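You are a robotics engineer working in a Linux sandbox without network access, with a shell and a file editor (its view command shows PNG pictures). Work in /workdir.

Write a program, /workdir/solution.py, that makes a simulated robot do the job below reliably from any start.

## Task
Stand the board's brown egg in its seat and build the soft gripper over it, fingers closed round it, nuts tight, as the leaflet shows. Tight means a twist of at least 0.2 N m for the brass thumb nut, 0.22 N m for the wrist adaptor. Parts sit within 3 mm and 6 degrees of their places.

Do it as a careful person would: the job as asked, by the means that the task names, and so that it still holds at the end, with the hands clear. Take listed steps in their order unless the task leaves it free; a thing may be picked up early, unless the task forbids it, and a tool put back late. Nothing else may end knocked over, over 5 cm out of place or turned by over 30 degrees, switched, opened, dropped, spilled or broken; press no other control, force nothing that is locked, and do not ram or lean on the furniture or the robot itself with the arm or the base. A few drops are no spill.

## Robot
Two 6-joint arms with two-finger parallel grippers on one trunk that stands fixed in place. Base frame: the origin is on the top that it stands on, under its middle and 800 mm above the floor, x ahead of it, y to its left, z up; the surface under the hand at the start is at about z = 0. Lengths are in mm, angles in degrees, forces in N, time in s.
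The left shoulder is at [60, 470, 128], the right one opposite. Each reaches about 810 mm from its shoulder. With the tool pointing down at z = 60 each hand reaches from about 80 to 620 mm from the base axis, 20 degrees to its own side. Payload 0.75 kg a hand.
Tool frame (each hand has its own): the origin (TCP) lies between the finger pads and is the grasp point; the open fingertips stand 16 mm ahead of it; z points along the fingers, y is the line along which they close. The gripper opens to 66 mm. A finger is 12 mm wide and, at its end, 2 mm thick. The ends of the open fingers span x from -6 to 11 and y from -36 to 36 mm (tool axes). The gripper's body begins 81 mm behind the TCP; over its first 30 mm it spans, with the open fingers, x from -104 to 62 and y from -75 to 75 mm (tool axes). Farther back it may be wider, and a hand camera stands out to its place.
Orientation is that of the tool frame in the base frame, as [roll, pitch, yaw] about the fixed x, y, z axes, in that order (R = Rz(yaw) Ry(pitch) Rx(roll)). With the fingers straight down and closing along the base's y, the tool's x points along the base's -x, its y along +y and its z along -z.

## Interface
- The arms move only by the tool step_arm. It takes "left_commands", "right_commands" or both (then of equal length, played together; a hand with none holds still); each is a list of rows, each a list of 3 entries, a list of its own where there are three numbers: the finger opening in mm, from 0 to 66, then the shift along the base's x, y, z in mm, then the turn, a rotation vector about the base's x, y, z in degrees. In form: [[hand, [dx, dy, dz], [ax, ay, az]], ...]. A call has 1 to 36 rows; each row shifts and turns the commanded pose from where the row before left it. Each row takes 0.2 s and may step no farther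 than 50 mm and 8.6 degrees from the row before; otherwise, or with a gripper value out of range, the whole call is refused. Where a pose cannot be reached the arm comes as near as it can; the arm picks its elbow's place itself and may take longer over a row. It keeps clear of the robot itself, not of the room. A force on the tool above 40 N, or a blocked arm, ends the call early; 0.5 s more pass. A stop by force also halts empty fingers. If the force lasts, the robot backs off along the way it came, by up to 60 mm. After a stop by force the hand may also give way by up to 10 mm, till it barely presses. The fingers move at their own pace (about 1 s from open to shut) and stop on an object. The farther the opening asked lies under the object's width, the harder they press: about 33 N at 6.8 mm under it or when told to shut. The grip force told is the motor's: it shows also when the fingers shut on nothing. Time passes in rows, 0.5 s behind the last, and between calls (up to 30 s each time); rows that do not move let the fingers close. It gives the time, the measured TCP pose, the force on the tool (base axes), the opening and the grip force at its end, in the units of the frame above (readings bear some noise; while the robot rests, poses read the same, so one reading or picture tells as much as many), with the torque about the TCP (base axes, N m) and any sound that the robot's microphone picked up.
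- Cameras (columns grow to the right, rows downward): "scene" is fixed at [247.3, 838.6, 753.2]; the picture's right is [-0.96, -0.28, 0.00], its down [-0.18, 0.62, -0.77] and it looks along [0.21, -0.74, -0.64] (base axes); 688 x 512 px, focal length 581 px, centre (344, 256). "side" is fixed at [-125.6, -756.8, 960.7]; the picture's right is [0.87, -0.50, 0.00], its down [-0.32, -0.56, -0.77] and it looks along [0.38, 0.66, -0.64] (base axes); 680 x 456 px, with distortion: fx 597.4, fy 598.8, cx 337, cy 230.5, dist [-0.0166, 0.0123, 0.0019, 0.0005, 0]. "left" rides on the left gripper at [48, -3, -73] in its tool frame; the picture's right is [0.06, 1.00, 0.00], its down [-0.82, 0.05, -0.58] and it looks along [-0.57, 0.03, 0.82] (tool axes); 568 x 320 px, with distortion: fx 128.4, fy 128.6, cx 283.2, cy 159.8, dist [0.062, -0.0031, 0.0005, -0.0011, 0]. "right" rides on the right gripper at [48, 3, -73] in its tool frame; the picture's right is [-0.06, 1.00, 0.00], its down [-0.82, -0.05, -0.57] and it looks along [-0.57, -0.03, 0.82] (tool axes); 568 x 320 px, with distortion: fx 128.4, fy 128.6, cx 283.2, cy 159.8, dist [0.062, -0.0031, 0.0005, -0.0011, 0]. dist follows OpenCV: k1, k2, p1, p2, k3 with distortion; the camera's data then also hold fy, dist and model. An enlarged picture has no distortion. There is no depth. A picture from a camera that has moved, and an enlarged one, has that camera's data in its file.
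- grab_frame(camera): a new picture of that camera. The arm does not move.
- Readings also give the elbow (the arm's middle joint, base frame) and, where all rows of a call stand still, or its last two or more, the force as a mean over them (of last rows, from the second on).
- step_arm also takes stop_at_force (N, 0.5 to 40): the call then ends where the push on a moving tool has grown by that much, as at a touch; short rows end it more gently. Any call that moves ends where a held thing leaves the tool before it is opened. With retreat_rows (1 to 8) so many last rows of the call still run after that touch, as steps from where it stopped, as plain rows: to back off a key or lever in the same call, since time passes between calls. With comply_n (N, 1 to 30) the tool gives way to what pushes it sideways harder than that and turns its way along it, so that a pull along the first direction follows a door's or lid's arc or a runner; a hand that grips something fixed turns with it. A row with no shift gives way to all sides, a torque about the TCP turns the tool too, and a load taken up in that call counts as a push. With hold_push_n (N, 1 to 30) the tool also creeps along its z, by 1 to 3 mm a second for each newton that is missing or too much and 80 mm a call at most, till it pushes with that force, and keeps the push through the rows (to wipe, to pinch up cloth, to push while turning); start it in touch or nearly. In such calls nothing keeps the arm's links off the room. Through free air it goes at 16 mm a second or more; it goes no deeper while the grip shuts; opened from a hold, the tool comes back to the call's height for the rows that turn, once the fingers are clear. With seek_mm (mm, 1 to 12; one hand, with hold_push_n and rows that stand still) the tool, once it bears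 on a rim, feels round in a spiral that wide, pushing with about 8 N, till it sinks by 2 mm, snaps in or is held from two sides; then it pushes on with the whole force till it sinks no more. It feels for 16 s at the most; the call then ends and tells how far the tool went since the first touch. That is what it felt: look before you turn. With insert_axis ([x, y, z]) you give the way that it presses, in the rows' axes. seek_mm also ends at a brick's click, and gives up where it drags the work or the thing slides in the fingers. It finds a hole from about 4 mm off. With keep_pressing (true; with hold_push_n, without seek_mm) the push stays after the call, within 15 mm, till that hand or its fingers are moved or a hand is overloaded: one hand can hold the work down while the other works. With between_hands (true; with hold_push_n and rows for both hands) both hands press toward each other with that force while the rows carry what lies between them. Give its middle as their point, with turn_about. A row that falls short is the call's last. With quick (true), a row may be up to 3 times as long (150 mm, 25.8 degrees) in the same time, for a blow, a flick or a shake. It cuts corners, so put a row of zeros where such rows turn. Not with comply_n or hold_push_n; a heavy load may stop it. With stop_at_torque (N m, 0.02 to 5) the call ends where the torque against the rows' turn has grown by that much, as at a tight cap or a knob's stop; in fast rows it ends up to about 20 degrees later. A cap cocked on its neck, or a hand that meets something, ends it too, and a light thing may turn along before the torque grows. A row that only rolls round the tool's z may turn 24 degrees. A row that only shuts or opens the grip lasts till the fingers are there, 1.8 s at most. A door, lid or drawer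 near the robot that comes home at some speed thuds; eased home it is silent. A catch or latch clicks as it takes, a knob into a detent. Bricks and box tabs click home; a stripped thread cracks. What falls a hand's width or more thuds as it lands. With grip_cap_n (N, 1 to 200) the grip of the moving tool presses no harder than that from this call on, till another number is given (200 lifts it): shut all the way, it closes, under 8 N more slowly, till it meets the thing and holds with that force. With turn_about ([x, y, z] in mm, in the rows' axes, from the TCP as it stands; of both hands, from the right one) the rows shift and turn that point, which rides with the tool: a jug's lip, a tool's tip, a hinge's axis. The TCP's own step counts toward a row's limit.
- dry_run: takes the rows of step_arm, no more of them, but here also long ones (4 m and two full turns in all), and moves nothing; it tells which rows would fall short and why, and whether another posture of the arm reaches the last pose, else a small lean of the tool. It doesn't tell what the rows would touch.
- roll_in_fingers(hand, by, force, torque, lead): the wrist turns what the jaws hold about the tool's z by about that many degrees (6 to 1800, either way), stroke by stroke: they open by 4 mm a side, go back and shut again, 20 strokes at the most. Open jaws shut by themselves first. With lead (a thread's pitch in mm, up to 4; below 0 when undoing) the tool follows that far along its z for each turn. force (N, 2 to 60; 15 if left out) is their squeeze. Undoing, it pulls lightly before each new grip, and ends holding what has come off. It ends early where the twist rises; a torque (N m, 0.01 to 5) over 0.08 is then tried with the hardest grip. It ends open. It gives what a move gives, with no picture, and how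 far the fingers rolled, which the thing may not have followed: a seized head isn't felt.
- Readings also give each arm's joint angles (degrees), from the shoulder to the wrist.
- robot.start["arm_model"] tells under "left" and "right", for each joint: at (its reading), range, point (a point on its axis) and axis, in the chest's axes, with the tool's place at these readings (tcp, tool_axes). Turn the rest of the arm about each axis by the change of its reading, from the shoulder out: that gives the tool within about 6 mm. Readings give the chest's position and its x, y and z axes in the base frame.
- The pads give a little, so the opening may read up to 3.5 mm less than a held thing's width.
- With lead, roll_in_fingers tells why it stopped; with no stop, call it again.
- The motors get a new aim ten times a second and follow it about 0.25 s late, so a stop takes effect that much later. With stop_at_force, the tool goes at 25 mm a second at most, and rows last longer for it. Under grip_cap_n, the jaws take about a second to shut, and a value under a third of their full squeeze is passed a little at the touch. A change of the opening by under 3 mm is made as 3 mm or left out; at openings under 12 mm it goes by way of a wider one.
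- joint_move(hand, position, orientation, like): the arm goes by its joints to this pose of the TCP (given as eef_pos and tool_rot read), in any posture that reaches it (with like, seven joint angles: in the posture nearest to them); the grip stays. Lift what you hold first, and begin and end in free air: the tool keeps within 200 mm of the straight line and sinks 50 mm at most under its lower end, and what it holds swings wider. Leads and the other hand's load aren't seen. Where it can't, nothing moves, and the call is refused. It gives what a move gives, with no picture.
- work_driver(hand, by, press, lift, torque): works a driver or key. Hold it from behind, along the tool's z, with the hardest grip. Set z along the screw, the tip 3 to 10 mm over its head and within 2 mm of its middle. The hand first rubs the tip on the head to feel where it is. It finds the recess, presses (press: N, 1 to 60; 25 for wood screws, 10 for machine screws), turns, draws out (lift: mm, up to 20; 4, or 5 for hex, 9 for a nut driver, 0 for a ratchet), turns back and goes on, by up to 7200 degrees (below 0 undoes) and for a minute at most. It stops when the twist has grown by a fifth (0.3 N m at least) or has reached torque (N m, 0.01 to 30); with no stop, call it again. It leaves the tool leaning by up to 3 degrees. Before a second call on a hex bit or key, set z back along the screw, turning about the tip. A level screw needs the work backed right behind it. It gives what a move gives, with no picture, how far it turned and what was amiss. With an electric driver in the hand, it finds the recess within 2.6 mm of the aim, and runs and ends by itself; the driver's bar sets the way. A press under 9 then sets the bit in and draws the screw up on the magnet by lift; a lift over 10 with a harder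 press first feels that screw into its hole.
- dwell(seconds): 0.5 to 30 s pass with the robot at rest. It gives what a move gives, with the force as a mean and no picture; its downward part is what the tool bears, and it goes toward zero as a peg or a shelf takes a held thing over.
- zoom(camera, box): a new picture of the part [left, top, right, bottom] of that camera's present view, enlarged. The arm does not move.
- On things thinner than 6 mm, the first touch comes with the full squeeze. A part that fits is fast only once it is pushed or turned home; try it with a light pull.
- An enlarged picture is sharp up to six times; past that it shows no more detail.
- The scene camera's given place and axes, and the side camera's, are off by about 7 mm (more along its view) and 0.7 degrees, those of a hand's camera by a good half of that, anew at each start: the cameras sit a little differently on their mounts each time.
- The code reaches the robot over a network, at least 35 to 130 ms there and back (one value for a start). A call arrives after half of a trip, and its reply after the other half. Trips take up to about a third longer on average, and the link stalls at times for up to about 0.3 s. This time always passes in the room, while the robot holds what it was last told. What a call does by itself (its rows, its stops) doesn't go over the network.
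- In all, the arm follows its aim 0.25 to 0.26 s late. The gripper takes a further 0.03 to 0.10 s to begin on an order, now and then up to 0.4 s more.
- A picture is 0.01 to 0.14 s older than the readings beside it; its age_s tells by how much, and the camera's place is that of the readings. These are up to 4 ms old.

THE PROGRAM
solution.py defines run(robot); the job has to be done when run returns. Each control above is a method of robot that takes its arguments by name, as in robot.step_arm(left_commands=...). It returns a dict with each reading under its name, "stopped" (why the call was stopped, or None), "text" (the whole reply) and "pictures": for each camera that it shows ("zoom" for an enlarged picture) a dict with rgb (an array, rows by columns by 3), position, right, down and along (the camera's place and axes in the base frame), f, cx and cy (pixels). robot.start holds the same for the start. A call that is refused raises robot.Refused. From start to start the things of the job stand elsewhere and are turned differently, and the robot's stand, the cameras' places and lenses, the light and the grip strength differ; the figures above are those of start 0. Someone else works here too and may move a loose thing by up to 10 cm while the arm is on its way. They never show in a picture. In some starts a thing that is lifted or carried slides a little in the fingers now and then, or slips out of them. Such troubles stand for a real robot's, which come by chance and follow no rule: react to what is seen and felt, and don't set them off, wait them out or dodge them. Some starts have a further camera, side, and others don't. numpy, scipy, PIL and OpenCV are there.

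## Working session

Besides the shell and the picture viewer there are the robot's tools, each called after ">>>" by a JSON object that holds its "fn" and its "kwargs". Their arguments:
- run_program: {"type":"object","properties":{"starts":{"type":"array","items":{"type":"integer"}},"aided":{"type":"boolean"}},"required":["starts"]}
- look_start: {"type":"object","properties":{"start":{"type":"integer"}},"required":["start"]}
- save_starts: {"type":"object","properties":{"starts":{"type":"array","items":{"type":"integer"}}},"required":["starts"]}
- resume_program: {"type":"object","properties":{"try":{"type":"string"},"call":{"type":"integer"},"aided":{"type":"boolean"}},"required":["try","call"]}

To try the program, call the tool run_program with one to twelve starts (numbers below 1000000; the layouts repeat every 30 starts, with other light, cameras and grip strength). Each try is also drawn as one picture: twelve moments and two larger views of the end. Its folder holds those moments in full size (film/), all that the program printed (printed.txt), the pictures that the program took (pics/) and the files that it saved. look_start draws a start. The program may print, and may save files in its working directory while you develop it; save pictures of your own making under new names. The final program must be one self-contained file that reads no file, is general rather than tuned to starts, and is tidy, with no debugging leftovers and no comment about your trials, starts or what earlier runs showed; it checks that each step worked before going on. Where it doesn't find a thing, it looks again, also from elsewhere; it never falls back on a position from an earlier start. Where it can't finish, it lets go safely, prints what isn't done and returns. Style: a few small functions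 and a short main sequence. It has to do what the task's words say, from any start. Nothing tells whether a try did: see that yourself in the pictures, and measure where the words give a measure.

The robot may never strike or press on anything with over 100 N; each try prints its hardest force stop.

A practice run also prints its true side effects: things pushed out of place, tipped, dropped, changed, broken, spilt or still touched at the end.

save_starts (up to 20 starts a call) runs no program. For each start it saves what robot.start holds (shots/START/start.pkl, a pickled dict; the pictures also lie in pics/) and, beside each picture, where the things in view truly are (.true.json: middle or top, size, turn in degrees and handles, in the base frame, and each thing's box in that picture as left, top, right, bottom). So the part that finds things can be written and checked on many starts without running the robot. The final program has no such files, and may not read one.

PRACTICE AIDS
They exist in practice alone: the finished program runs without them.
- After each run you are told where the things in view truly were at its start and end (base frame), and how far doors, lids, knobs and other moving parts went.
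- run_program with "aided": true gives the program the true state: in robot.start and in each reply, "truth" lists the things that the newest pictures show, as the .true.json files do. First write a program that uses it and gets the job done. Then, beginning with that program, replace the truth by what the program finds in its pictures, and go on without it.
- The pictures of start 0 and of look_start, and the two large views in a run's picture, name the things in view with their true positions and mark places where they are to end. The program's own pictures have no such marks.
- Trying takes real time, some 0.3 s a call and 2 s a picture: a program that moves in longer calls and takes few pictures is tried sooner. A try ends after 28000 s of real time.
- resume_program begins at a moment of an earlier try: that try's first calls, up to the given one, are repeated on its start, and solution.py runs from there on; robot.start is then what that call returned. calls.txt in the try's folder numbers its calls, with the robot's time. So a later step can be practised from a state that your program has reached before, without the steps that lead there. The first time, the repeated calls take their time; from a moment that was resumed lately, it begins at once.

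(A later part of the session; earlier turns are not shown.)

```bash
cd /workdir; sed -n 346,690p src/i_handling.py
```

```text
def unload(cell, arm, site):
    """Empties a hand after a setback. The part is put down, unless it is in its site or won't come away."""
    part = arm.load
    if part.placed:
        return release(cell, arm, site.base)
    arm.set_jaws(0)
    if arm.width < 1.5:
        arm.load = None
        return strike_off(cell, part)
    part.rescues += 1
    if part.sure and site.holds(part) or part.rescues > 2:
        return release(cell, arm, site.base)
    part.sure, arm.girth = part.sure and arm.gripping(), min(arm.girth, arm.width + 2)
    draw_out(cell, arm, site)
    hanging = board_sites(cell, part, about(Z, np.arange(0, 360, 45)) @ about(Y, 180) @ frame(part.local[:3, :3], 0 * Z))
    lifted = [[Site(other.base, along(Z, lift) @ other.way) for other in hanging] for lift in (0, 5, 12, 25)]
    for sites in [resting_sites(cell, part) * part.sure] + lifted:
        costs = [way_costs(cell, arm, part, other.world(), inv(part.local)[None], part.kind.gape).min()
                 + 10 * (other.base is not cell.board) + cell.whim() for other in sites]
        if np.isfinite(costs).any():
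            return put_down(cell, arm, sites[np.argmin(costs)])
    raise Setback(f'there is no room for the {part.kind.name}')


# ---------------------------------------------------------------------------------------------- fitting

def align(cell, arm, site):
    """Looks and corrects till the held part stands exactly before the last stretch of its way."""
    for k in range(3):
        if not watch(cell, arm, site):
            cell.bearings(cell.snap(arm.camera))
        for camera in cell.fixed:
            watch(cell, arm, site, camera)
        if k and abs(arm.error(arm.load.local, site.world()[-2]) / site.tolerance()).max() < 1.3:
            return
        arm.settle(arm.load.local, site.world()[-2], site.tolerance())


def enter(arm, site, depth=5.5, gate=0):
    """Feeds the held part forward, keeping it on its line. Tells whether it got that deep.

    If it strays from the line before it is through the gate, it goes back to start again.
    """
    start, axis, aim = site.world()[-2], site.axis(), 0
    for _ in range(12 + 3 * gate):
        error = arm.error(arm.load.local, start)
        sunk, astray = error[:3] @ (axis @ start[:3, :3]), abs(error[2]) > 1 and aim < gate + 1
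        if gate and astray:
            aim = -.5
        elif sunk > depth:
            return True
        else:
            aim = min(max(aim, sunk) + 1.5, sunk + np.clip((4 - arm.bearing(axis)) / 2, -1, 3.5))
        arm.correct(arm.load.local, pose(at=aim * axis) @ start, site.tolerance())
    return False


def insert(cell, arm, site, forces=(3,)):
    """Pushes the held part home ever harder, or till it snaps in. It feels for the opening if it bears on a rim."""
    part, snaps = arm.load, arm.snaps
    for _ in range(3):
        if not site.holds(part):
            align(cell, arm, site)
            if not enter(arm, site):
                arm.feel(site.axis(), 3, 3)
        for force in forces:
            if arm.snaps == snaps:
                arm.press(site.axis(), min(force + 2 * min(cell.mishaps, 3), 30))
        arm.ease(site.axis())
        cell.belief.jolt(site.base)
        watch(cell, arm, site)
        if site.holds(part):
            return
        arm.glide(part.local, part.world(), site.world()[-2], 5)
    raise Setback(f'the {part.kind.name} does not go home')


def nestle(cell, arm, site):
    """Stands the egg in its seat."""
    align(cell, arm, site)
    for share in (.4, .7, 1):
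        arm.correct(arm.load.local, site.world()[0] @ along(Z, -10 * share), site.tolerance())
    arm.press(-Z, 2)


def drive(cell, arm, site):
    """Drives a finger along a slot till it is there or stalls. The stand gives way, so only the pictures tell."""
    part, left, stalls = arm.load, site.shortfall(arm.load), 0
    while stalls < 2 and left > 1:
        for stride in np.linspace(0, min(left + 1, 8), 3)[1:]:
            arm.correct(part.local, pose(at=(stride - left) * site.axis()) @ site.world()[-1], site.tolerance())
        cell.belief.jolt(site.base, 3)
        for camera in cell.fixed + [None]:
            watch(cell, arm, site, camera)
        before, left = left, site.shortfall(part)
        stalls += before - left < stride / 3


def slide(cell, arm, site):
    """Slides a finger into its slot. If it catches, it is tried a little higher and lower."""
    part = arm.load
    for height in HEIGHTS:
        line = Site(site.base, site.way @ along(Z, height))
        if not site.holds(part):
            mouth = Site(site.base, line.way @ along(X, -3.7 * part.local[1, 0] ** 2))
            align(cell, arm, mouth)
            enter(arm, mouth, 7, 4)
        drive(cell, arm, line)
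        if site.shortfall(part) < 2.5 and site.holds(part):
            return
        arm.glide(part.local, part.world(), site.world()[-2], 5)
        cell.belief.jolt(site.base, 3)
    raise Setback('the finger does not go into its slot')


def slide_out(cell, arm, site):
    """Slides a finger out of a slot, till it is well clear of the palm."""
    watch(cell, arm, site)
    for height in HEIGHTS[:3]:
        way_out = Site(site.base, site.way[::-2] @ along(Z, height))
        drive(cell, arm, way_out)
        if way_out.shortfall(arm.load) < 6:
            return
    raise Setback('the finger sticks in its slot')


def best_touch(cell, thing, point):
    """The arm, and the pose of its nearly shut hand in a thing's frame, to push on a point along that frame's -x."""
    ways = combine(about(Z, range(-50, 51, 25)), about(Y, range(-150, -89, 15)))
    touches, tips = combine(ways, about(Z, [0, 90, 180, 270])) @ pose(at=-PINCH), hand_spheres(SHUT)[:, :3]
    touches = pose(at=point - np.outer(move(touches, tips[tips[:, 2] > 10])[..., 0].min(1), X)) @ touches
    ready = thing.world() @ along(X, 5) @ touches
    costs = np.array([reach(cell, arm, thing, thing.world(), ready, SHUT)[1] for arm in cell.arms])
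    if np.isinf(costs.min()):
        raise Setback('no fingertip gets there')
    side, k = divmod(np.argmin(costs + touches[:, 0, 2] + cell.whim(len(touches))), len(touches))
    return cell.arms[side], touches[k]


def poke(cell, finger):
    """Pushes a fitted finger to the end of its slot."""
    arm, touch = best_touch(cell, finger, (10.7, 0, 8))
    back = approach(cell, finger, arm, along(X, 5) @ touch, True, SHUT)
    start, goal = finger.world() @ along(X, 5), finger.site.world()[-1] @ along(X, -1.5)
    arm.glide(inv(touch), start, goal, 2)
    arm.settle(inv(touch), goal, np.array([.7, 2, 2, 3, 3, 3]), 2)
    finger.local = finger.site.way[-1]
    cell.belief.jolt(finger.parent, 2)
    arm.glide(inv(touch), goal, start, 4)
    arm.glide(pose(), arm.world(), backed(arm.world(), back), 15)


def draw_board(cell):
    """Draws the rack's end of the board a little nearer, to make room for what lies behind it."""
    board, cell.drawn = cell.board, True
    arm, touch = best_touch(cell, board, (126, -255, 105))
    arm.set_jaws(SHUT)
    cell.go(arm, arm.joints(board.world() @ along(X, 10) @ touch))
    for shift in (-18, -18, -18, 12):
        if shift > 0 or norm((inv(cell.mat.world()) @ board.world())[:2, 3]) < 30:
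            arm.glide(inv(touch), arm.world() @ inv(touch), board.world() @ along(X, shift), 4, 20)
            cell.belief.jolt(board, 20)
            cell.regain()
    for part in cell.parts:
        part.sure &= part.parent is not cell.mat


def best_stroke(cell, arm, part):
    """The best clockwise stroke of a hand round a threaded part: its worth, and the grips along it."""
    clearance, options = cell.clearance(arm, part.kind.gape, [part]), []
    for lean in (0, -10, 10, -17, 17, -24, 24, -32, 32, -40, 40):
        grip = pose((0, 180 - lean, 0), (part.kind.waist + 1) * Z) @ pose(at=(not lean) * 2 * X - PINCH)
        grips = about(Z, -np.arange(0, 720, STEP)) @ grip
        q = arm.joints(part.world() @ grips)
        good = (leeway(q) > 3) & (clearance(q) > 3) & (abs(q - np.roll(q, 1, 0)).max(1) < 25)
        run = 0
        for k in range(len(q)):
            run = min(run + 1, 41) * good[k]
            options.append(((run - 1) / (1 + (lean / 17) ** 2), grips[k + 1 - run:k + 1]))
    return max(options, key=lambda option: option[0])


def wind(arm, held, axis, degrees, **options):
    """Turns a frame held by the hand clockwise about the z of another, and leads it onto that axis."""
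    start = inv(axis) @ arm.world() @ held
    shares = np.linspace(0, 1, round(degrees / STEP) + 1)[1:]
    off = np.r_[start[:2, 3], .3 + degrees / 330, twist(swing(Z, start[:3, 2]))[3:]]
    path = axis @ untwist(-np.outer(shares, off)) @ pivot(start[:3, 3], about(Z, -degrees * shares)) @ start
    return arm.send(arm.joints(path @ inv(held)), **options)


def tighten(arm, axis):
    """Turns on in small steps till the twist is well over what is asked, friction and all. Gives its peak."""
    twists = [0]
    while len(twists) < 12 and max(twists) < TIGHT:
        turned_on = arm.joints(axis @ about(Z, -2) @ inv(axis) @ arm.world())
        arm.follow(np.array([arm.q, turned_on]), np.array([arm.lag, arm.lag]))
        twists.append(arm.torque[2])
        if len(twists) > 4 and max(twists[-2:]) < max(SNUG, max(twists) - .08):
            break
    return max(twists)


def keep_track(cell, arm, part):
    """Sees where the stand has got to with a threaded part on it. How that part is turned does not matter."""
    view, before = cell.snap(arm.camera, part.centre(), 50), part.world()
    if not (cell.review(view) or cell.regain()):
        raise Setback('the stand has moved')
    part.local = part.local @ about(Z, twist(inv(part.world()) @ before)[5])
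    cell.observe(part, view, .55)


def regrip(cell, arm, part, grips):
    """Opens the fingers, turns them back well above what lies under the part, and shuts them on it again."""
    astray = arm.moored * norm(move(inv(part.world()) @ arm.world(), PINCH)[:2])
    arm.set_jaws(part.kind.gape)
    if astray > 4.5:
        cell.belief.jolt(part.parent, astray)
        keep_track(cell, arm, part)
    way = grips[:effort(arm.q, arm.joints(part.world() @ grips)).argmin() + 1:2][::-1]
    lifts = np.minimum(3.5 * np.arange(len(way))[::-1], 7)
    arm.send(arm.joints(part.world() @ along(Z, lifts) @ way), rest=1, quick=True)
    keep_track(cell, arm, part)
    arm.lag, arm.moored, part.sure = pinch(part, arm, grips[0], (1.3, 1.3, 2, 3, 3, 5)), True, True


def stroke(arm, part, home, steps, longest):
    """Turns a part on by so many steps, some at a time, and draws it toward home. Gives the twist at the end."""
    axis = part.world()
    held = inv(arm.world()) @ axis
    axis[:2, 3] += np.clip((home - axis)[:2, 3] / 3, -1, 1)
    for share in np.array_split(range(steps), steps // longest + 1):
        stopped = wind(arm, held, axis, STEP * len(share), stop_at_torque=.1)
        if not arm.gripping():
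            raise Setback(f'the fingers have slipped off the {part.kind.name}')
        part.local = part.local @ along(Z, -1.1 * STEP * len(share) / 360)
        peak = tighten(arm, axis) if stopped or arm.torque[2] > SNUG else 0
        if peak > SNUG + .03:
            break
    return peak


def screw(cell, part, site):
    """Runs a threaded part down to its place and tightens it. The stand may turn along at the end."""
    cell.belief.reset(part, spread(.3, .3, 1.5, 1, 1, 0))
    (_, grips), arm = max([(best_stroke(cell, arm, part), arm) for arm in cell.arms], key=lambda o: o[0][0])
    steps, home, peak, enough = len(grips) - 1, inv(cell.board.world()) @ part.world(), 0, TIGHT - .06
    k = standoffs(arm, part.world() @ grips, cell.clearance(arm, part.kind.gape), 50)[1].argmin()
    approach(cell, part, arm, grips[k], fast=True)
    for _ in range(600 // steps):
        regrip(cell, arm, part, grips)
        if peak > SNUG + .03:
            peak, enough = tighten(arm, part.world()), enough - .02
        else:
            peak = stroke(arm, part, cell.board.world() @ home, steps, 13 if site.shortfall(part) > 2 else 6)
        cell.belief.loosen(part, spread(.1, .1, .4, .2, .2, 0))
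        cell.belief.jolt(part.parent, .6)
        if peak > SNUG + .03:
            cell.belief.loosen(cell.stand, loose(inv(cell.stand.world()) @ part.world(), (1, 1, 0), (0, 0, 5)))
        if peak > enough:
            return let_go(cell, arm, part)
    raise Setback(f'the {part.kind.name} does not get tight')


def tamp(cell, part, site):
    """Presses a part down evenly, with a fingertip on either side of its middle."""
    (grips, _), = pinches([17 * Z], range(-30, 31, 10), 0, range(0, 360, 30))
    costs = [reach(cell, arm, part, part.world(), part.world() @ grips, part.kind.gape)[1] for arm in cell.arms]
    side, k = divmod(np.argmin(costs + 8 * grips[:, 2, 2] + cell.whim(len(grips))), len(grips))
    arm = cell.arms[side]
    approach(cell, part, arm, grips[k], fast=True)
    for force in (3, 14 + 4 * min(cell.mishaps, 3)):
        arm.press(site.axis(), force)
    arm.ease(site.axis())
    cell.belief.jolt(part, 2)
    let_go(cell, arm, part)


# -------------------------------------------------------------------------------------- minding the egg

EGG_SEATED, EGG_PIVOT = 31.7 * Z, 24 * Z


def leans(cell, egg, limit):
    """Whether the egg leans by more than a limit. It is looked at from as many sides as it takes to tell."""
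    egg.local[:3, 3] += EGG_SEATED + EGG_PIVOT - move(egg.local, EGG_PIVOT)
    cell.belief.reset(egg, loose(EGG_PIVOT, .6, (5, 5, 0)))
    views, seen = [], []
    for camera in cell.fixed + [None] * 4:
        centre = move(egg.world(), 36 * Z)
        views.append(cell.snap(camera, centre, 100) if camera else cell.examine(centre, 50, views, [egg], (40, 52)))
        cell.review(views[-1])
        if cell.observe(egg, views[-1], .6):
            seen.append(views[-1])
        tilt = angle(egg.local[:3, 2], Z)
        doubt = np.linalg.eigvalsh(cell.belief.doubt(egg, egg.parent)[3:5, 3:5])[1] ** .5
        if len(seen) > 1 and (doubt < 1.1 or tilt + 1.5 * doubt < limit):
            break
    egg.sure = len(seen) > 1 and bool(endwise(egg, seen) > -5)
    return tilt > limit


def shoulder_grip(cell, egg, goal):
    """The arm and the grip that take the egg by its shoulder, astride a soft finger, with room to stand it up."""
    (grips, _), = pinches([32 * Z, 35 * Z], [*range(-90, -59, 5), *range(60, 91, 5)], -.5, range(0, 360, 60))
    costs = [np.maximum(*[reach(cell, arm, egg, T, T @ grips, egg.kind.ajar)[1] for T in (egg.world(), goal)])
             for arm in cell.arms]
    if np.isinf(np.min(costs)):
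        raise Setback('no hand gets at the egg')
    side, k = divmod(np.argmin(costs + cell.whim(len(grips))), len(grips))
    return cell.arms[side], grips[k]


def stand_up(cell, egg):
    """Takes the egg's weight off its seat, turns it upright and lets it down again."""
    site = cell.site = Site(cell.stand, pose(at=EGG_SEATED) @ along(Z, [1.7, 0]))
    egg.local = site.way[-1] @ pivot(EGG_PIVOT, swing(Z, egg.local[:3, 2]))
    arm, grip = shoulder_grip(cell, egg, site.world()[-1])
    pick(cell, egg, arm, grip)
    lifted, upright = along(Z, 1.7) @ egg.world(), site.world()[0]
    arm.glide(egg.local, egg.world(), lifted, 1)
    arm.glide(egg.local, lifted, upright, 1.5)
    arm.settle(egg.local, upright, np.array([.6, .6, 1.2, 1.2, 1.2, 3]), 3)
    arm.glide(egg.local, upright, upright @ along(Z, -2.4), 1.5)
    release(cell, arm, cell.stand)


def right_egg(cell, egg):
    """The egg creeps over in its seat while the gripper is built. It is stood up again between the soft fingers."""
    for attempt in range(3):
        leaning = leans(cell, egg, min(3.8 + .3 * attempt + .5 * cell.mishaps, 5.5))
        if not egg.sure:
            raise Setback('the egg is not seen in its seat')
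        if not leaning:
            return
        stand_up(cell, egg)
    raise Setback('the egg takes long to stand up')
```

```bash
cd /workdir; cat dev/hooks.py dev/mock.py dev/r_flip.py dev/r_job.py; sed -n 140,250p src/b_shapes.py
```

```text
# ---- development aids
import pickle, os, time as _time
def overlay(view, items, scale=1, colour=(0,255,0)):
    im = cv2.resize(view.rgb, None, fx=scale, fy=scale, interpolation=cv2.INTER_CUBIC)
    for k,(shape, T, owner) in enumerate(items):
        uv = np.round((view.marks(shape, T, owner).pixels + .5) * scale - .5).astype(int)
        im[uv[:,1].clip(0,im.shape[0]-1), uv[:,0].clip(0,im.shape[1]-1)] = colour[k] if isinstance(colour,list) else colour
    return im
class Fake:
    def __init__(s, start): s.start = start
import sys, io
_G = globals()
class _P(pickle.Pickler):
    def persistent_id(s, o):
        if isinstance(o, Shape):
            for k, v in _G.items():
                if v is o and k.isupper(): return k
        if type(o).__name__ == 'Kind':
            return 'KIND:' + o.name
        if o is _G.get('_ROBOT', _P): return 'ROBOT'
class _U(pickle.Unpickler):
    def persistent_load(s, k):
        if k.startswith('KIND:'): return KINDS[k[5:]]
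        return _G.get('_ROBOT') if k == 'ROBOT' else _G[k]
    def find_class(s, m, n):
        if m == 'SOL': return _G[n]
        return super().find_class(m, n)
def _vget(s):
    d = dict(s.__dict__); d['image'] = None; d['maps'] = {}; d['rgb'] = cv2.imencode('.png', s.rgb)[1]; return d
def _vset(s, d):
    s.__dict__.update(d); s.rgb = cv2.imdecode(s.rgb, 1); s.image = cv2.GaussianBlur(np.sqrt(s.rgb.astype(np.float32) + 4) * 16, (0, 0), .8)
View.__getstate__, View.__setstate__ = _vget, _vset
import types
_M = sys.modules['SOL'] = types.ModuleType('SOL')
for _k, _v in list(_G.items()):
    if isinstance(_v, type) and _v.__module__ in (View.__module__, 'SOL') and not _k.startswith('_'):
        setattr(_M, _k, _v)
for _v in list(vars(_M).values()):
    if isinstance(_v, type): _v.__module__ = 'SOL'
def save(obj, name):
    with open(name, 'wb') as f: _P(f).dump(obj)
def load(name):
    with open(name, 'rb') as f: return _U(f).load()
np.set_printoptions(suppress=True, linewidth=190, precision=1)
_LOG = []
def log(*a):
    if not _LOG: _LOG.append(open('log.txt', 'a'))
    _LOG[0].write(' '.join(map(str, a)) + '\n'); _LOG[0].flush()
WALL = {}; _KEYS = set(); _T0 = _time.time()
class Spy:
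    """Counts calls and keeps the last reply."""
    def __init__(s, robot, n=0): s.r, s.n, s.start, s.Refused, s.last, s.time = robot, n, robot.start, robot.Refused, None, 0
    def __getattr__(s, k):
        def call(**kw):
            t = _time.time(); r = getattr(s.r, k)(**kw); w = WALL.setdefault(k, [0, 0, 0]); w[0] += 1; w[1] += _time.time() - t; w[2] += r.get('time', s.time) - (s.time or r.get('time', 0)); s.n += 1; s.last = r; s.time = r.get('time', s.time)
            if r.get('truth'):
                s.__dict__['truth'] = r['truth']; th = r['truth']; th = th.get('things', []) if isinstance(th, dict) else th
                for t in th:
                    if t.get('name') == 'test egg' and t['centre'][2] > 70 and t.get('tilt', 0) != _G.get('_TILT'):
                        _G['_TILT'] = t.get('tilt', 0); log('   EGG', s.n, 't %.0f' % s.time, k, 'tilt', _G['_TILT'], t['centre'], t['yaw'])
            for key in r:
                if 'sound' in key or 'heard' in key: log('   SOUND', s.n, key, r[key])
            if 'truth' not in k and k == 'step_arm' and not any('sound' in key or 'heard' in key for key in r):
                for line in r.get('text', '').split('\n'):
                    if any(w in line for w in ('crack', 'thud', 'click', 'heard', 'sound')): log('   SOUND', s.n, line[:150])
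            return r
        return call
_send = Arm.send
def _spied_send(s, path, *a, **k):
    q0 = s.q.copy(); r = _send(s, path, *a, **k); goal = np.reshape(path, (-1, 6))[-1]
    if r or abs(goal - s.q).max() > 4.5 or _G.get('VERBOSE', 0) > 2:
        log('   send', s.robot.n, s.name, len(np.reshape(path, (-1, 6))), 'rows from', q0, 'to', goal, 'miss', s.q - goal, 'F', s.force, r, s.robot.last['text'][:400].replace('\n', ' | ') if abs(goal - s.q).max() > 5 else '')
    return r
Arm.send = _spied_send
def shot(view, things, tag=''):
    im = overlay(view, [(t.shape, t.world(), t) for t in things], colour=[(255,0,255)] * (len(things) - 1) + [(0,255,0)])
    n = _G['_ROBOT'].n
    os.makedirs('o', exist_ok=True); cv2.imwrite('o/%04d_%s.jpg' % (n, tag), im[..., ::-1])
_observe = Cell.observe
_FITS = []
def _spied_observe(s, thing, view, least=.5, pushes=(0,)):
    d = np.sqrt(np.diag(s.belief.doubt(thing, view.camera)).clip(0)); del _FITS[:]
    r = _observe(s, thing, view, least, pushes)
    if _G.get('_ROBOT') is not None:
        name = thing.kind.name if hasattr(thing, 'kind') else 'stand' if thing is s.stand else 'board' if thing is s.board else 'station' if thing is s.station else 'jaws'
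        minor = name in ('station', 'jaws'); loosepart = hasattr(thing, 'kind') and not thing.placed
        if (_FITS or loosepart) and (_G.get('VERBOSE', 0) > minor or not r and not minor):
            log('   see', s.robot.n, view.camera.name, name, r, ' / '.join('score %.2f seen %d sur %.0f' % (f.score, f.seen, surprise(f, D)) for f, D in _FITS), 'step', _FITS and _FITS[-1][0].step, 'doubt', d)
        if _FITS and not minor and (name not in ('stand', 'board') and loosepart or r is False or len(_FITS) > 1 and r) or _G.get('VERBOSE', 0) > 1 and name == 'station':
            shot(view, [t for t in s.things() if t is not thing and name != 'station' and _G.get('VERBOSE')] + [thing], name + ('' if r else '_NO' if r is False else '_hid'))
    return r
Cell.observe = _spied_observe
_track = track
def track(shape, start, doubt, *a, **k):
    _FITS.append((_track(shape, start, doubt, *a, **k), doubt)); return _FITS[-1][0]
_endwise = endwise
def endwise(part, views):
    r = _endwise(part, views)
    if np.isfinite(r) and _G.get('_ROBOT') is not None: log('    endwise', part.kind.name, len(views), '%.1f' % r)
    return r
_identify = identify
def identify(shape, poses, centre, views, *a):
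    r = _identify(shape, poses, centre, views, *a)
    if _G.get('_CONFIRMING'):
        log('    identify', [k.name for k in KINDS.values() if k.shape is shape], len(poses), 'evidence %.1f score %.2f like %.2f' % (r[0], r[1].score, r[2]), 'at', move(inv(CELL.board.world()) @ r[1].pose, shape.middle), 'tilt %.0f' % angle(r[1].pose[:3, 2], Z))
        _CONFIRMING[:] = [views, _CONFIRMING[1] + [(r, shape)]]
    return r
_confirm = confirm
def confirm(cell, part):
    _G['_CONFIRMING'] = [[], []]
    try: return _confirm(cell, part)
    finally:
        views, found = _G.pop('_CONFIRMING')
        if found:
            (_, f, _), shape = max(found, key=lambda x: x[0][0]); os.makedirs('o', exist_ok=True)
            for i, v in enumerate(views):
                cv2.imwrite('o/%04d_confirm%d_%s.jpg' % (cell.robot.n, i, part.kind.name), overlay(v, [(shape, part.world() if part.sure else f.pose, part)])[..., ::-1])
            save((cell, (part, views)), 'cf_%d.pkl' % cell.robot.n)
def _wrap(name, show=None):
    f = _G[name]
    def g(*a, **k):
        r = _G['_ROBOT']; n, t = r.n, _time.process_time()
        part = [x.kind.name for x in a if isinstance(x, Part)]
        try: out = f(*a, **k)
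        except Setback as e:
            log(name, *part, 'calls %d-%d' % (n, r.n), 'SETBACK', e)
            if isinstance(a[0], Cell) and not os.path.exists('ck_%d.pkl' % r.n): save((a[0], None), 'ck_%d.pkl' % r.n)
            raise
        log(name, *part, 'calls %d-%d t %.0f cpu %.1f' % (n, r.n, r.time, _time.process_time() - t), show(out, *a) if show else '')
        return out
    _G[name] = g
def _where(c, p): return '%s tilt %.0f' % (move(inv(c.board.world()), p.centre()), angle(p.world()[:3, 2], Z))
def spy_on():
    _wrap('confirm', lambda o, c, p: _where(c, p))
    _wrap('easiest', lambda o, c, p, w: '%s %s %s theta %.0f tilt %.0f rest %s' % (o[3].kind.name, _where(c, o[3]), o[0].name, angle(o[1][:3, 2], -Z), angle((o[3].world() @ o[1])[:3, 2], -Z), None if o[2] is w else twist(o[2].way[-1])))
    for n in ('stand_up', 'put_down', 'insert', 'slide', 'nestle', 'screw', 'tamp', 'withdraw', 'poke', 'keep_home', 'draw_board', 'unload', 'recover', 'draw_out', 'slide_out'): _wrap(n)
    _wrap('pick', lambda o, c, p, a, g: 'back %d width %.1f off %s' % (o, a.width, twist(p.local @ g)))
    _wrap('bring'); _wrap('release'); _wrap('sits_right', lambda o, *a: o)
    _wrap('look_round', lambda o, c, *a: '; '.join(p.kind.name + ' ' + _where(c, p) for p in c.parts[3:] if not p.placed))
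def checkpoint(c, extra=None):
    save((c, extra), 'ck_%d.pkl' % c.robot.n); log('CHECKPOINT', c.robot.n, 't %.0f wall %.0f cpu %.0f' % (c.robot.time, _time.time() - _T0, _time.process_time()), {k: [round(x) for x in v] for k, v in WALL.items()})
def start(robot):
    """A fresh cell, or the one named in dev/resume.txt."""
    path = open('/workdir/dev/resume.txt').read().split()
    robot = _G['_ROBOT'] = Spy(robot); spy_on()
    if 'pictures' in robot.start and robot.start.get('time', 1) == 0:
        c = _G['CELL'] = Cell(robot); begin(c); checkpoint(c); return c, None
    robot.n = int(path[1]); c, extra = load('/workdir/runs/%s/ck_%s.pkl' % tuple(path))
    c.begun = True; _G['CELL'] = c
    for p in c.parts:
        if not isinstance(p.shape, Squashed): p.shape = p.kind.shape
    return c, extra
def state(arm, goal=None, tag=''):
    e = twist(inv(goal) @ arm.world() @ arm.load.local) if goal is not None else twist(arm.world())
    log('   ', tag, arm.robot.n, 'err', e, 'F', arm.force, 'T', arm.torque.round(2).tolist(), 'w %.1f' % arm.width, arm.robot.last.get('stopped'))
def first(c, name): return [p for p in c.parts if p.kind.name == name and not p.placed]

_snap = Cell.snap
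def _spied_snap(s, camera, centre=None, radius=None):
    v = _snap(s, camera, centre, radius)
    if _G.get('RECORD') is not None:
        RECORD.append(dict(n=s.robot.n, camera=camera.name, view=v, q=[a.q.copy() for a in s.arms], width=[a.width for a in s.arms], whole=centre is None))
    return v
Cell.snap = _spied_snap

_press = Arm.push
def _spied_press(s, axis, force, *a, **k):
    before, t = s.world(), s.robot.time
    r = _press(s, axis, force, *a, **k); seek = k; L = s.robot.last
    log('    press', s.robot.n, force, seek, 'went', (s.world() - before)[:3, 3], 'err', twist(inv(_G['GOAL']) @ s.load.world()) if s.load and 'GOAL' in _G else '', 'F', s.force, 'mean', L.get(s.name + '_mean force'), 'w %.1f t %.1f' % (s.width, s.robot.time - t), (r or '')[17:110])
    return r
Arm.push = _spied_press
_align = align
def align(cell, arm, site, *a, **k):
    n = cell.robot.n; _align(cell, arm, site, *a, **k); _G['GOAL'] = site.world()[-1]
    log('    align %d-%d' % (n, cell.robot.n), arm.error(arm.load.local, site.world()[-2]), 'doubt', np.sqrt(np.diag(cell.belief.doubt(arm.load, site.base)).clip(0)))
_watch, _fit = watch, fit
def watch(cell, arm, site, camera=None):
    r = _watch(cell, arm, site, camera)
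    if arm.load.kind.name == 'finger': log('    watch', cell.robot.n, camera and camera.name, r, arm.error(arm.load.local, site.world()[-1]), 'F', arm.force, 'stand', twist(cell.stand.local))
    return r
_holds, _inspect = Site.holds, sits_right
def _spied_holds(s, part):
    r = _holds(s, part)
    if norm(s.gap(part)) < 25 and _G.get('_ROBOT') is not None: log('    holds', _G['_ROBOT'].n, r, 'short %.1f' % s.shortfall(part), 'misfit %.1f mm %.1f deg' % s.misfit(part))
    return r
Site.holds = _spied_holds
def sits_right(cell, part):
    site = part.site
    try: return _inspect(cell, part)
    finally: log('    misfit %.1f mm %.1f deg' % site.misfit(part), twist(inv(site.matching(part).world()[-1]) @ part.world()), 'doubt', np.sqrt(np.diag(cell.belief.doubt(part, part.parent)).clip(0)), 'stand', twist(cell.stand.local)[[0, 1, 5]], 'board', twist(cell.board.local)[[0, 1, 5]])
def fit(cell, name, base, way, *a, **k):
    count = _G.setdefault('COUNT', {}); count[name] = count.get(name, 0) + 1
    done = [p for p in cell.parts if p.placed and p.kind.name == name]
    if name in _G.get('SKIP', ()): return
    if len(done) >= count[name]:
        return min(done, key=lambda p: norm((inv(base.world()) @ p.world())[:2, 3] - way[-1][:2, 3]))
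    log('FIT', name, count[name]); r = _fit(cell, name, base, way, *a, **k); checkpoint(cell); return r
def report(c, part, base, goal):
    e = twist(inv(base.world() @ goal) @ part.world())
    log('  REPORT', part.kind.name, e[:3], 'tilt %.1f' % angle((base.world() @ goal)[:3, 2], part.world()[:3, 2]), 'turn', e[3:], 'doubt', np.sqrt(np.diag(c.belief.doubt(part, base)).clip(0)))
def view_from(c, folder, k):
    import json, glob
    f = glob.glob('/workdir/runs/%s/pics/%03d_*.png' % (folder, k))[0]
    p = json.load(open(f[:-3] + 'json')); p['rgb'] = cv2.imread(f)[..., ::-1].copy(); v = View(p)
    best = None
    for arm in c.arms:
        q = joint_angles(arm.shoulder, arm.side, v.told @ inv(arm.camera.mounts[0]))
        if arm.name in p.get('camera', p.get('of', 'left')): arm.q = q; return c.stamp(v, arm.camera)

_enter = enter
def enter(arm, site, *a, **k):
    start, axis = site.world()[-2], site.axis()
    c0 = arm.correct; trail = []
    def spy(*a, **k):
        r = c0(*a, **k); e = twist(inv(start) @ arm.load.world()); trail.append('%.1f,%.1f,%.1f|%.0f' % (*e[:3], arm.bearing(axis))); return r
    arm.correct = spy
    try: r = _enter(arm, site, *a, **k)
    finally: del arm.correct
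    log('    enter', r, '  '.join(trail)); return r

_wind, _tighten, _best = wind, tighten, best_stroke
_TRAIL = []
def _tq(arm, S):
    e = (inv(S) @ arm.world() @ pose(at=PINCH))[:3, 3]
    return '[%.1f,%.1f,%.1f F%.0f,%.0f,%.0f T%.2f/%.2f w%.1f]' % (*e, *arm.force, -arm.torque @ arm.reading[:3, 2], arm.torque[2], arm.width)
def wind(arm, held, axis, *a, **k):
    c = _G['CELL']; S = c.board.world() @ _G['HOME'] if 'HOME' in _G else axis
    t0 = _tq(arm, axis); r = _wind(arm, held, axis, *a, **k); e = inv(axis) @ arm.world() @ held
    log('    wind', arm.robot.n, 't %.0f' % arm.robot.time, t0, '->', _tq(arm, axis), 'tilt %.1f' % angle(e[:3, 2], Z), 'stand', twist(c.stand.local)[[0, 1, 5]], 'h %.1f' % (inv(c.stand.world()) @ axis)[2, 3], (r or '')[17:70]); return r
def tighten(arm, axis, *a, **k):
    s0 = arm.follow; trail = []
    def spy(*a, **k):
        r = s0(*a, **k); trail.append(_tq(arm, axis)); return r
    arm.follow = spy
    try: r = _tighten(arm, axis, *a, **k)
    finally: del arm.follow
    log('    tighten', arm.robot.n, '%.2f' % r, ' '.join(trail)); return r
def best_stroke(cell, arm, part):
    r = _best(cell, arm, part); log('    stroke', arm.name, 'worth %.1f lean %.0f angle %.0f' % (r[0], angle(r[1][0, :3, 2], -Z) if len(r[1]) else 0, STEP * (len(r[1]) - 1))); return r
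def last_view(c, folder, arm):
    """The enlarged picture that was taken nearest to where the arm stands."""
    import json, glob
    at = (arm.reading @ arm.camera.mounts[0])[:3, 3]
    f = min(glob.glob('/workdir/runs/%s/pics/*zoom.json' % folder), key=lambda f: norm(json.load(open(f))['position'] - at))
    p = json.load(open(f)); p['rgb'] = cv2.imread(f[:-4] + 'png')[..., ::-1].copy()
< truncated lines 247-266 >
...**k)
    finally:
        del s.bearing
        if max(seen, default=0) > 5: log('    lead', s.robot.n, s.name, 'bearing', np.array(seen), 'F', s.force, 'q', s.q)
Arm.lead = _spied_lead
def pinch(part, arm, grip, *a):
    n = arm.robot.n
    try: return _pinch(part, arm, grip, *a)
    finally:
        if not a: log('    pinch %d-%d' % (n, arm.robot.n), arm.error(inv(grip), part.world()), 'w %.1f' % arm.width, 'q', arm.q)

_bend, _keep_home, _touch, _leans0, _track0 = Arm.bend_elbow, keep_home, best_touch, leans, keep_track
def _spied_bend(s, o):
    log('   FLIP', s.robot.n, s.robot.last[s.name + '_joint angles']); _bend(s, o); log('   UNFLIP', s.robot.last[s.name + '_joint angles'])
Arm.bend_elbow = _spied_bend
def keep_home(cell, fingers):
    try: return _keep_home(cell, fingers)
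    finally: log('    HOME', [twist(inv(f.site.world()[-1]) @ f.world()) for f in fingers]); log_truth(cell, 'home')
def best_touch(cell, thing, point):
    arm, t = _touch(cell, thing, point); log('    touch', arm.name, t[:3, 2].round(2).tolist(), 'x', t[:3, 0].round(2).tolist(), 'short %.1f' % thing.site.shortfall(thing) if thing is not cell.board else ''); log_truth(cell, 'touch'); return arm, t
def leans(c, egg, limit):
    t = c.robot.time; r = _leans0(c, egg, limit); z = egg.local[:3, 2]
    log('MEASURE', r, 'sure', egg.sure, 'est %.1f dir %.0f' % (angle(z, Z), np.degrees(np.arctan2(z[1], z[0]))), 'true', _G.get('_TILT'), 'doubt', np.sqrt(np.diag(c.belief.doubt(egg, c.stand)).clip(0)), 'took %.0f' % (c.robot.time - t))
    return r
_regain = Cell.regain
def _spied_regain(s):
    r = _regain(s); log('    regain', r, 'board', twist(s.board.local)[[0, 1, 5]], 'stand', twist(s.stand.local)[[0, 1, 5]], 'F', [a.force for a in s.arms]); return r
Cell.regain = _spied_regain
"""python3 mock.py START : runs /workdir/solution.py's logic against a perfect robot, with vision stubbed."""
import sys, os, pickle, json
st = int(sys.argv[1]); os.makedirs('/tmp/mock%d' % st, exist_ok=True); os.chdir('/tmp/mock%d' % st)
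if os.path.exists('log.txt'): os.remove('log.txt')
sys.path.insert(0, '/workdir/dev')
exec(open('/workdir/solution.py').read())
from truth import truth
class Mock:
    class Refused(Exception): pass
    def __init__(s):
        s.start = pickle.load(open('/workdir/shots/%d/start.pkl' % (st % 30), 'rb')); s.r = {k: v for k, v in s.start.items() if k != 'pictures'}; s.turned = 0; s.cmd = {}
    def sag(s, arm, q):
        _, fore, tool = links(arm.shoulder, arm.side, q + .01 * np.eye(7, 6, -1)); h = .05 * fore[..., 2, 3] + .145 * move(tool, -96 * Z)[..., 2]
        return (h[1:] - h[0]) / .01 / STIFFNESS
    def step_arm(s, **k):
        name = 'left' if 'left_commands' in k else 'right'; rows = k[name + '_commands']; arm = [a for a in CELL.arms if a.name == name][0]
        assert 1 <= len(rows) <= 36; json.dumps(k)
        lim = 3 if k.get('quick') else 1
        T = s.cmd.setdefault(name, links(arm.shoulder, arm.side, arm.q + s.sag(arm, arm.q))[2]); r = s.r = dict(s.r, stopped=None, text='')
        for o, d, a in rows:
            assert 0 <= o <= 66 and norm(d) <= 50 * lim and norm(a) <= 8.6 * lim, (o, d, a)
            T[:3, 3] += d; T[:3, :3] = pose(a)[:3, :3] @ T[:3, :3]
            if 'stop_at_torque' in k: s.turned += norm(a)
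        r['time'] += .2 * len(rows) + .6; r[name + '_wrist_torque'] = [0, 0, .4 * (s.turned > 2200)]; r[name + '_wrist_force'] = [0, 0, 0]
        if 'stop_at_torque' in k and s.turned > 2200: r['stopped'] = 'torque'
        if 'hold_push_n' in k and arm.load is not None:
            ax = np.array(k['insert_axis']); T[:3, 3] += ax * ((GOAL - arm.load.world())[:3, 3] @ ax - 6 * (arm.load.kind.name in ('nut', 'adaptor'))); s.turned = 0
        q = joint_angles(arm.shoulder, arm.side, T); P = links(arm.shoulder, arm.side, q - s.sag(arm, q))[2]
        if o < 1:
            near = arm.load or min(CELL.parts, key=lambda p: norm(p.centre() - move(arm.world(), PINCH))); o = near.kind.girth(inv(near.world()) @ arm.world()) - 1
        r[name + '_grip_width'] = o; r[name + '_eef_pos'] = P[:3, 3]; r[name + '_tool_rot'] = Rotation.from_matrix(P[:3, :3]).as_euler('xyz', degrees=True)
        return r
    def dwell(s, **k): s.r = dict(s.r, time=s.r["time"] + k["seconds"]); return s.r
    def zoom(s, **k): s.r = dict(s.r, time=s.r['time'] + .3); return s.r
def snap(s, camera, centre=None, radius=None):
    if centre is not None: camera.box(centre, radius)
    s.robot.zoom(); import copy
    return s.stamp(copy.copy(camera.first), camera)
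Cell.snap = snap; Cell.observe = lambda *a, **k: True; endwise = lambda *a: 99; Cell.sample_board = lambda *a: None
FRICTION = FRICTION * 1e-3; _drag = Arm.drag; Arm.drag = lambda s, q, a: _drag(s, q, a) * (1e3 if np.ndim(q) > 1 else 1)
NAMES = {'egg seat': 'seat', 'test egg': 'egg', 'gripper palm': 'palm', 'seal ring': 'ring', 'air manifold': 'manifold', 'brass thumb nut': 'nut', 'wrist adaptor': 'adaptor', 'inlet coupling': 'coupling'}
o, things = truth(st)
def find_station(s):
    s.board.local = pose(at=o + 23 * Z)
    for t in (s.board, s.stand, s.mat, s.station): s.belief.reset(t, spread(1, 1, 1, .1, .1, .1))
Cell.find_station = find_station
def true_pose(kind, t):
    return about(Z, t['yaw'])[:3, :3], t
def true_pose(kind, t):
    tilt = t.get('tilt', 0)
    R = about(Z, t['yaw']) @ about(Y, tilt)
    pts = kind.shape.points
    return pose(at=np.array(t['centre'], float)) @ R @ pose(at=-(pts.min(0) + pts.max(0)) / 2)
def search(cell, views, spots):
    if len(cell.parts) > 3: return
    for t in things:
        if t['name'] in NAMES:
            kind = KINDS[NAMES[t['name']]]; Part(cell, kind, true_pose(kind, t))
def confirm(cell, part):
    views = []
    for _ in range(2): views.append(cell.examine(part.centre(), part.kind.shape.radius + 18, views, [part]))
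    part.sure = True
SKIP = sys.argv[2].split(',') if len(sys.argv) > 2 else (); LIMIT = 9999; TRIES = 2
def save(*a): pass
run(Mock())
def run(robot):
    arm = Arm(robot, 'right'); last = {}
    read = arm.read
    def spy(reply): last.update(reply); read(reply)
    arm.read = spy; arm.bend_elbow = lambda o: None
    def show(t): print(t, last['right_joint angles'], arm.q[2].round(1), arm.reading[:3, 3].round())
    for near, q in ((12, [10, 45, 45, 20, 90, 30.]), (22, [10, 58, 40, 20, 80, 30.]), (30, [10, 30, 40, 20, 90, 30.])):
        arm.send(arm.paced(np.array(q), 200), rest=1)
        out = unit(move(arm.reading, -WRIST * Z) - arm.shoulder[:3, 3])
        arm.play(np.r_[out * 45, 0, 0, 0][None], rest=2); show(' out')
        for k in range(3):
            try:
                like = list(last['right_joint angles']); like[3] = 2; like[1] += 6; like[5] += 6
                arm.read(robot.joint_move(hand='right', position=(arm.reading[:3, 3] + 8 * Z + k * out).tolist(), orientation=list(last['right_tool_rot']), like=like)); show(' forced')
            except robot.Refused as e: print(e)
            if last['right_joint angles'][3] < BEND: break
            arm.play(np.array([np.r_[out * 20, 0, 0, 0], np.r_[out * 10, 0, 0, 5], np.r_[out * 20 + 15 * Z, 0, 0, -5]]), rest=2); show(' far')
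            if last['right_joint angles'][3] < BEND: break
        inward = unit(arm.shoulder[:3, 3] - move(arm.reading, -WRIST * Z))
        goal = pose(at=near * inward + 15 * Z) @ arm.reading
        try:
            arm.read(robot.joint_move(hand='right', position=goal[:3, 3].tolist(), orientation=list(last['right_tool_rot']), like=np.insert(joint_angles(arm.shoulder, 1, goal), 2, 0).tolist())); show(' unflip %d' % near)
        except robot.Refused as e: print(e)
VERBOSE = 1; SKIP = (); LIMIT = 9999
START = int(''.join(ch for ch in os.getcwd().split('/')[-1].replace('mock', 'start').split('start')[-1].split('_')[0] if ch.isdigit()) or 0)
exec(open('/workdir/dev/config.py').read())
class TimeUp(BaseException): pass
_print = print
def print(*a):
    import traceback
    log('PRINT', _G['_ROBOT'].n, *a)
    if sys.exc_info()[0] not in (None, Setback): log('CRASH', traceback.format_exc())
    elif sys.exc_info()[0]: log('    at', ' > '.join(f.name for f in traceback.extract_tb(sys.exc_info()[2]) if f.name not in ('g', 'spy') and f.name[0] != '_')); log_truth(CELL, 'setback')
_fit2 = fit
def fit(cell, name, base, *a, **k):
    if base is None: return
    try: return _fit2(cell, name, base, *a, **k)
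    except Setback as e:
        log('FAILED', e); raise
_play = Arm.play
def _limited(s, *a, **k):
    if s.robot.time > _G.setdefault('T0', s.robot.time) + LIMIT: raise TimeUp
    r = _play(s, *a, **k)
    if r and 'seek_mm' not in k and 'stop_at_torque' not in k: log('   STOP', s.robot.n, r[:200])
    return r
Arm.play = _limited
def run(robot):
    try:
        c, _ = start(robot); build(c)
    except TimeUp: log('TIME UP')
    except Setback as e: log('ENDED', e)
    except Exception:
        import traceback; log('CRASH', traceback.format_exc())
    checkpoint(CELL); _G['LIMIT'] = 99999
    withdraw(CELL)
    for camera in CELL.fixed: CELL.snap(camera); log_truth(CELL, 'end')
class Ovoid(Shape):
    """One smooth body of revolution. Its contour tells how it leans to the sides, but no other turn."""

    def vagueness(self, eye):
        return loose(pose(np.degrees(np.arctan2(eye[1], eye[0])) * Z, self.middle), .1, (1.5, 40, 40))

    def outline(self, eye):
        normals = move(swing(Z, eye - self.middle) @ about(Z, np.arange(0, 360, 2.5)), X)
        for _ in range(3):
            radius, z = (np.interp(normals[:, 2], self.rounds[:, 5], self.rounds[:, k]) for k in (2, 3))
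            points = np.c_[radius[:, None] * unit(normals[:, :2]), z]
            normals = unit(np.cross(np.cross(eye - points, normals), eye - points))
        return points, normals, norm(points - np.roll(points, 1, 0), axis=1)


POSTS = thrice([(70, 0)])
RACK_SLOTS = [(100, y) for y in (-256, -200, -144)]
SPARE_EGG, BEHIND_RACK = (-61, 358), rect(124, 190, -290, -60)
BOARD_EDGE, MAT_EDGE, EGG_REST = rect(-115, 144.5, -300, 300), rect(-122, 298, -307, 404), (-80.3, 258)


def add_board(shape):
    """The board with its rack and egg rest. The origin lies on the board, under the middle of the stand."""
    shape.plate(BOARD_EDGE, -8, 0).plate(rect(120, 126, -285, -115), 0, 122, 'metal')
    shape.circle(23, 14, (1, 1), EGG_REST).hole(19, 14, 1, EGG_REST)
    for a in range(0, 360, 60):
        shape.block(np.r_[arc(23, a, a + 60), arc(21, a, a + 60, step=60)] + EGG_REST, 0, 14, 'metal')
    ends = [-285] + [y + side for _, y in RACK_SLOTS for side in (-11.25, 11.25)] + [-115]
    for a, b in zip(ends[::2], ends[1::2]):
        shape.plate(rect(74, 120, a, b), 116, 122, 'metal')
    return shape


def add_stand(shape):
    foot = np.vstack([arc(18, 0, 345, post, 15) for post in POSTS] + [arc(56, 0, 345, step=15)])
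    shape.plate(foot[ConvexHull(foot).vertices], 0, 12, 'metal').pin(4.8, 12, 22, 'metal')
    for post in POSTS:
        shape.rod(8, 12, 152, 'metal', post).pin(4, 152, 174, 'metal', post)
    return shape


def egg_shape():
    a = np.linspace(.01, np.pi - .01, 120)
    up = -np.cos(a)
    profile = np.c_[21.5 * np.sin(a) * (1 - .09 * up - .02 * up * up), 28.5 * (1 + up)]
    return Ovoid(9).lathe(profile, 'shell', rims=()).done()


def palm_shape():
    shape, tine = Shape(1.5), np.array([(32, -16), (56, -16), (56, -10.5), (52, -6.5), (28.8, -6.5)])
    fork = turned(np.vstack([tine, tine[::-1] * (1, -1)]), 60)
    shape.rim(thrice(np.vstack([arc(12, -90, 90, (70, 0), 20), arc(35.8, 19.6, 33.4), fork,
                                arc(35.8, 86.6, 100.4)])), 0, 8).block(arc(28.8), 0, 8, 'white')
    for a, post in zip((0, 120, 240), POSTS):
        shape.block(turned([*arc(12, -90, 90, (70, 0), 45), (0, 12), (0, -12)], a), 0, 8, 'white')
        shape.hole(4.6, 8, 1, post)
        for side in (1, -1):
            shape.block(turned(np.r_[tine[1:4], [(15, -6.5), (15, -16)]] * (1, side), a + 60), 0, 8, 'white')
    return shape.rod(9, 8, 32, 'white').pin(4, 32, 58).done(6)


def manifold_shape():
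    shape = Shape(1.5).block(arc(22), 0, 12, 'white').hole(4.8, 12, 1)
    shape.rim(thrice(np.vstack([arc(11, -90, 90, (40, 0), 20), arc(22, 30, 90, step=15)])), 0, 12)
    for a in (0, 120, 240):
        shape.block(turned([*arc(11, -90, 90, (40, 0), 45), (0, 11), (0, -11)], a), 0, 12, 'white')
        shape.hole(5.1, 12, 1, turned((40, 0), a))
    return shape.done()


def finger_shape():
    """The head, barb and flange of a bellows finger. The bellows hang below and curl toward -x."""
    shape = Shape().plate(rect(-10.7, 10.7, -13.5, 13.5), 0, 16, 'white').pin(4, 16, 35, 'brass', taper=(1.5, 3))
    shape.plate(rect(-10.3, 10.3, -9.7, 9.7), -17, -9.5, 'white').block(rect(-10, 10, -6, 6), -9.5, 0)
    spine = [(0, -17), (0, -40), (-2, -63), (-6, -86), (-12, -107)]
    for ends in zip(spine, spine[1:]):
        shape.solid([(x + dx, y, z) for x, z in ends for dx in (-9, 10) for y in (-10, 10)], 'white')
    return shape.done(8)


@lru_cache(64)
def jaws_shape(opening):
    """The two fingers of a hand in the tool frame, with the parts of the hand that its camera sees."""
    shape = Shape()
    for side in (1, -1):
        def place(*points):
            return (np.array(points, float) + (0, opening / 2, 0)) * (1, side, 1)
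        near, far, heel, back, root = place((9.03, -.1, 15.25), (-.81, -.1, 15.25), (9.03, 1.6, 15.25),
                                            (21.01, 27.74, -44), (-26.32, 7.11, -55))
        shape.line(near, far, (0, -side, 1)).line(near, heel, (1, 0, 1))
        shape.line(heel, back, (1, side, .5)).line(far, root, (-1, -side, 0))
        shape.solid([near, far, heel, far + heel - near, back, root, *place((22, 5.5, -44), (-26, 23, -55))],
                    'black')
        shape.solid(place(*[(x, y, z) for x, z in arc(10.8, 0, 345, (17.83, -51.81), 15) for y in (6, 45)]))
        shape.solid(place(*[(x, y, z) for x in (-26, 20) for y in (7, 45) for z in (-50, -80)]))
    return shape.block(rect(-60, 25, -90, 90), -90, -70).done()


BOARD, STAND = add_board(Shape(3)).done(), add_stand(Shape(2)).done()
MAT = Shape(4).plate(MAT_EDGE, -23, -8).done()
STATION = add_stand(add_board(Shape(4))).plate(MAT_EDGE, -23, -8).done()
EGG, PALM, MANIFOLD, FINGER = egg_shape(), palm_shape(), manifold_shape(), finger_shape()
SEAT = Shape().rod(17.9, 0, 27.9, 'black').hole(16.5, 27.9, 1).hole(5.2, 0, -1).done()
SEAT_FOOT = Shape().block(arc(17.9), 0, 27.9).hole(5.2, 0, -1).done()
NUT = Shape(.7).rod(7.95, .2, 5.3, 'brass').rod(12.7, 5.3, 14.8, 'brass').hole(4.45, 14.8, 1).hole(4.45, .2, -1).done()
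RING = Shape(.5).rod(8, .3, 9.7, 'blue').hole(4.35, 9.7, 1).hole(4.35, .3, -1).done()
ADAPTOR = Shape().rod(21, .3, 17.5, 'metal').rod(20.2, 17.5, 29.8, 'metal', rims=(-1,)).rod(6.85, 29.8, 32.7, 'brass')
ADAPTOR = ADAPTOR.pin(3.45, 32.7, 44.7, 'brass', taper=(1, 2)).hole(4.4, .3, -1).done(16)
COUPLING = Shape(.6).rod(7.4, .3, 13.7, 'metal').rod(7.9, 13.7, 25.6, 'blue').hole(4.65, .3, -1).done(18)
```

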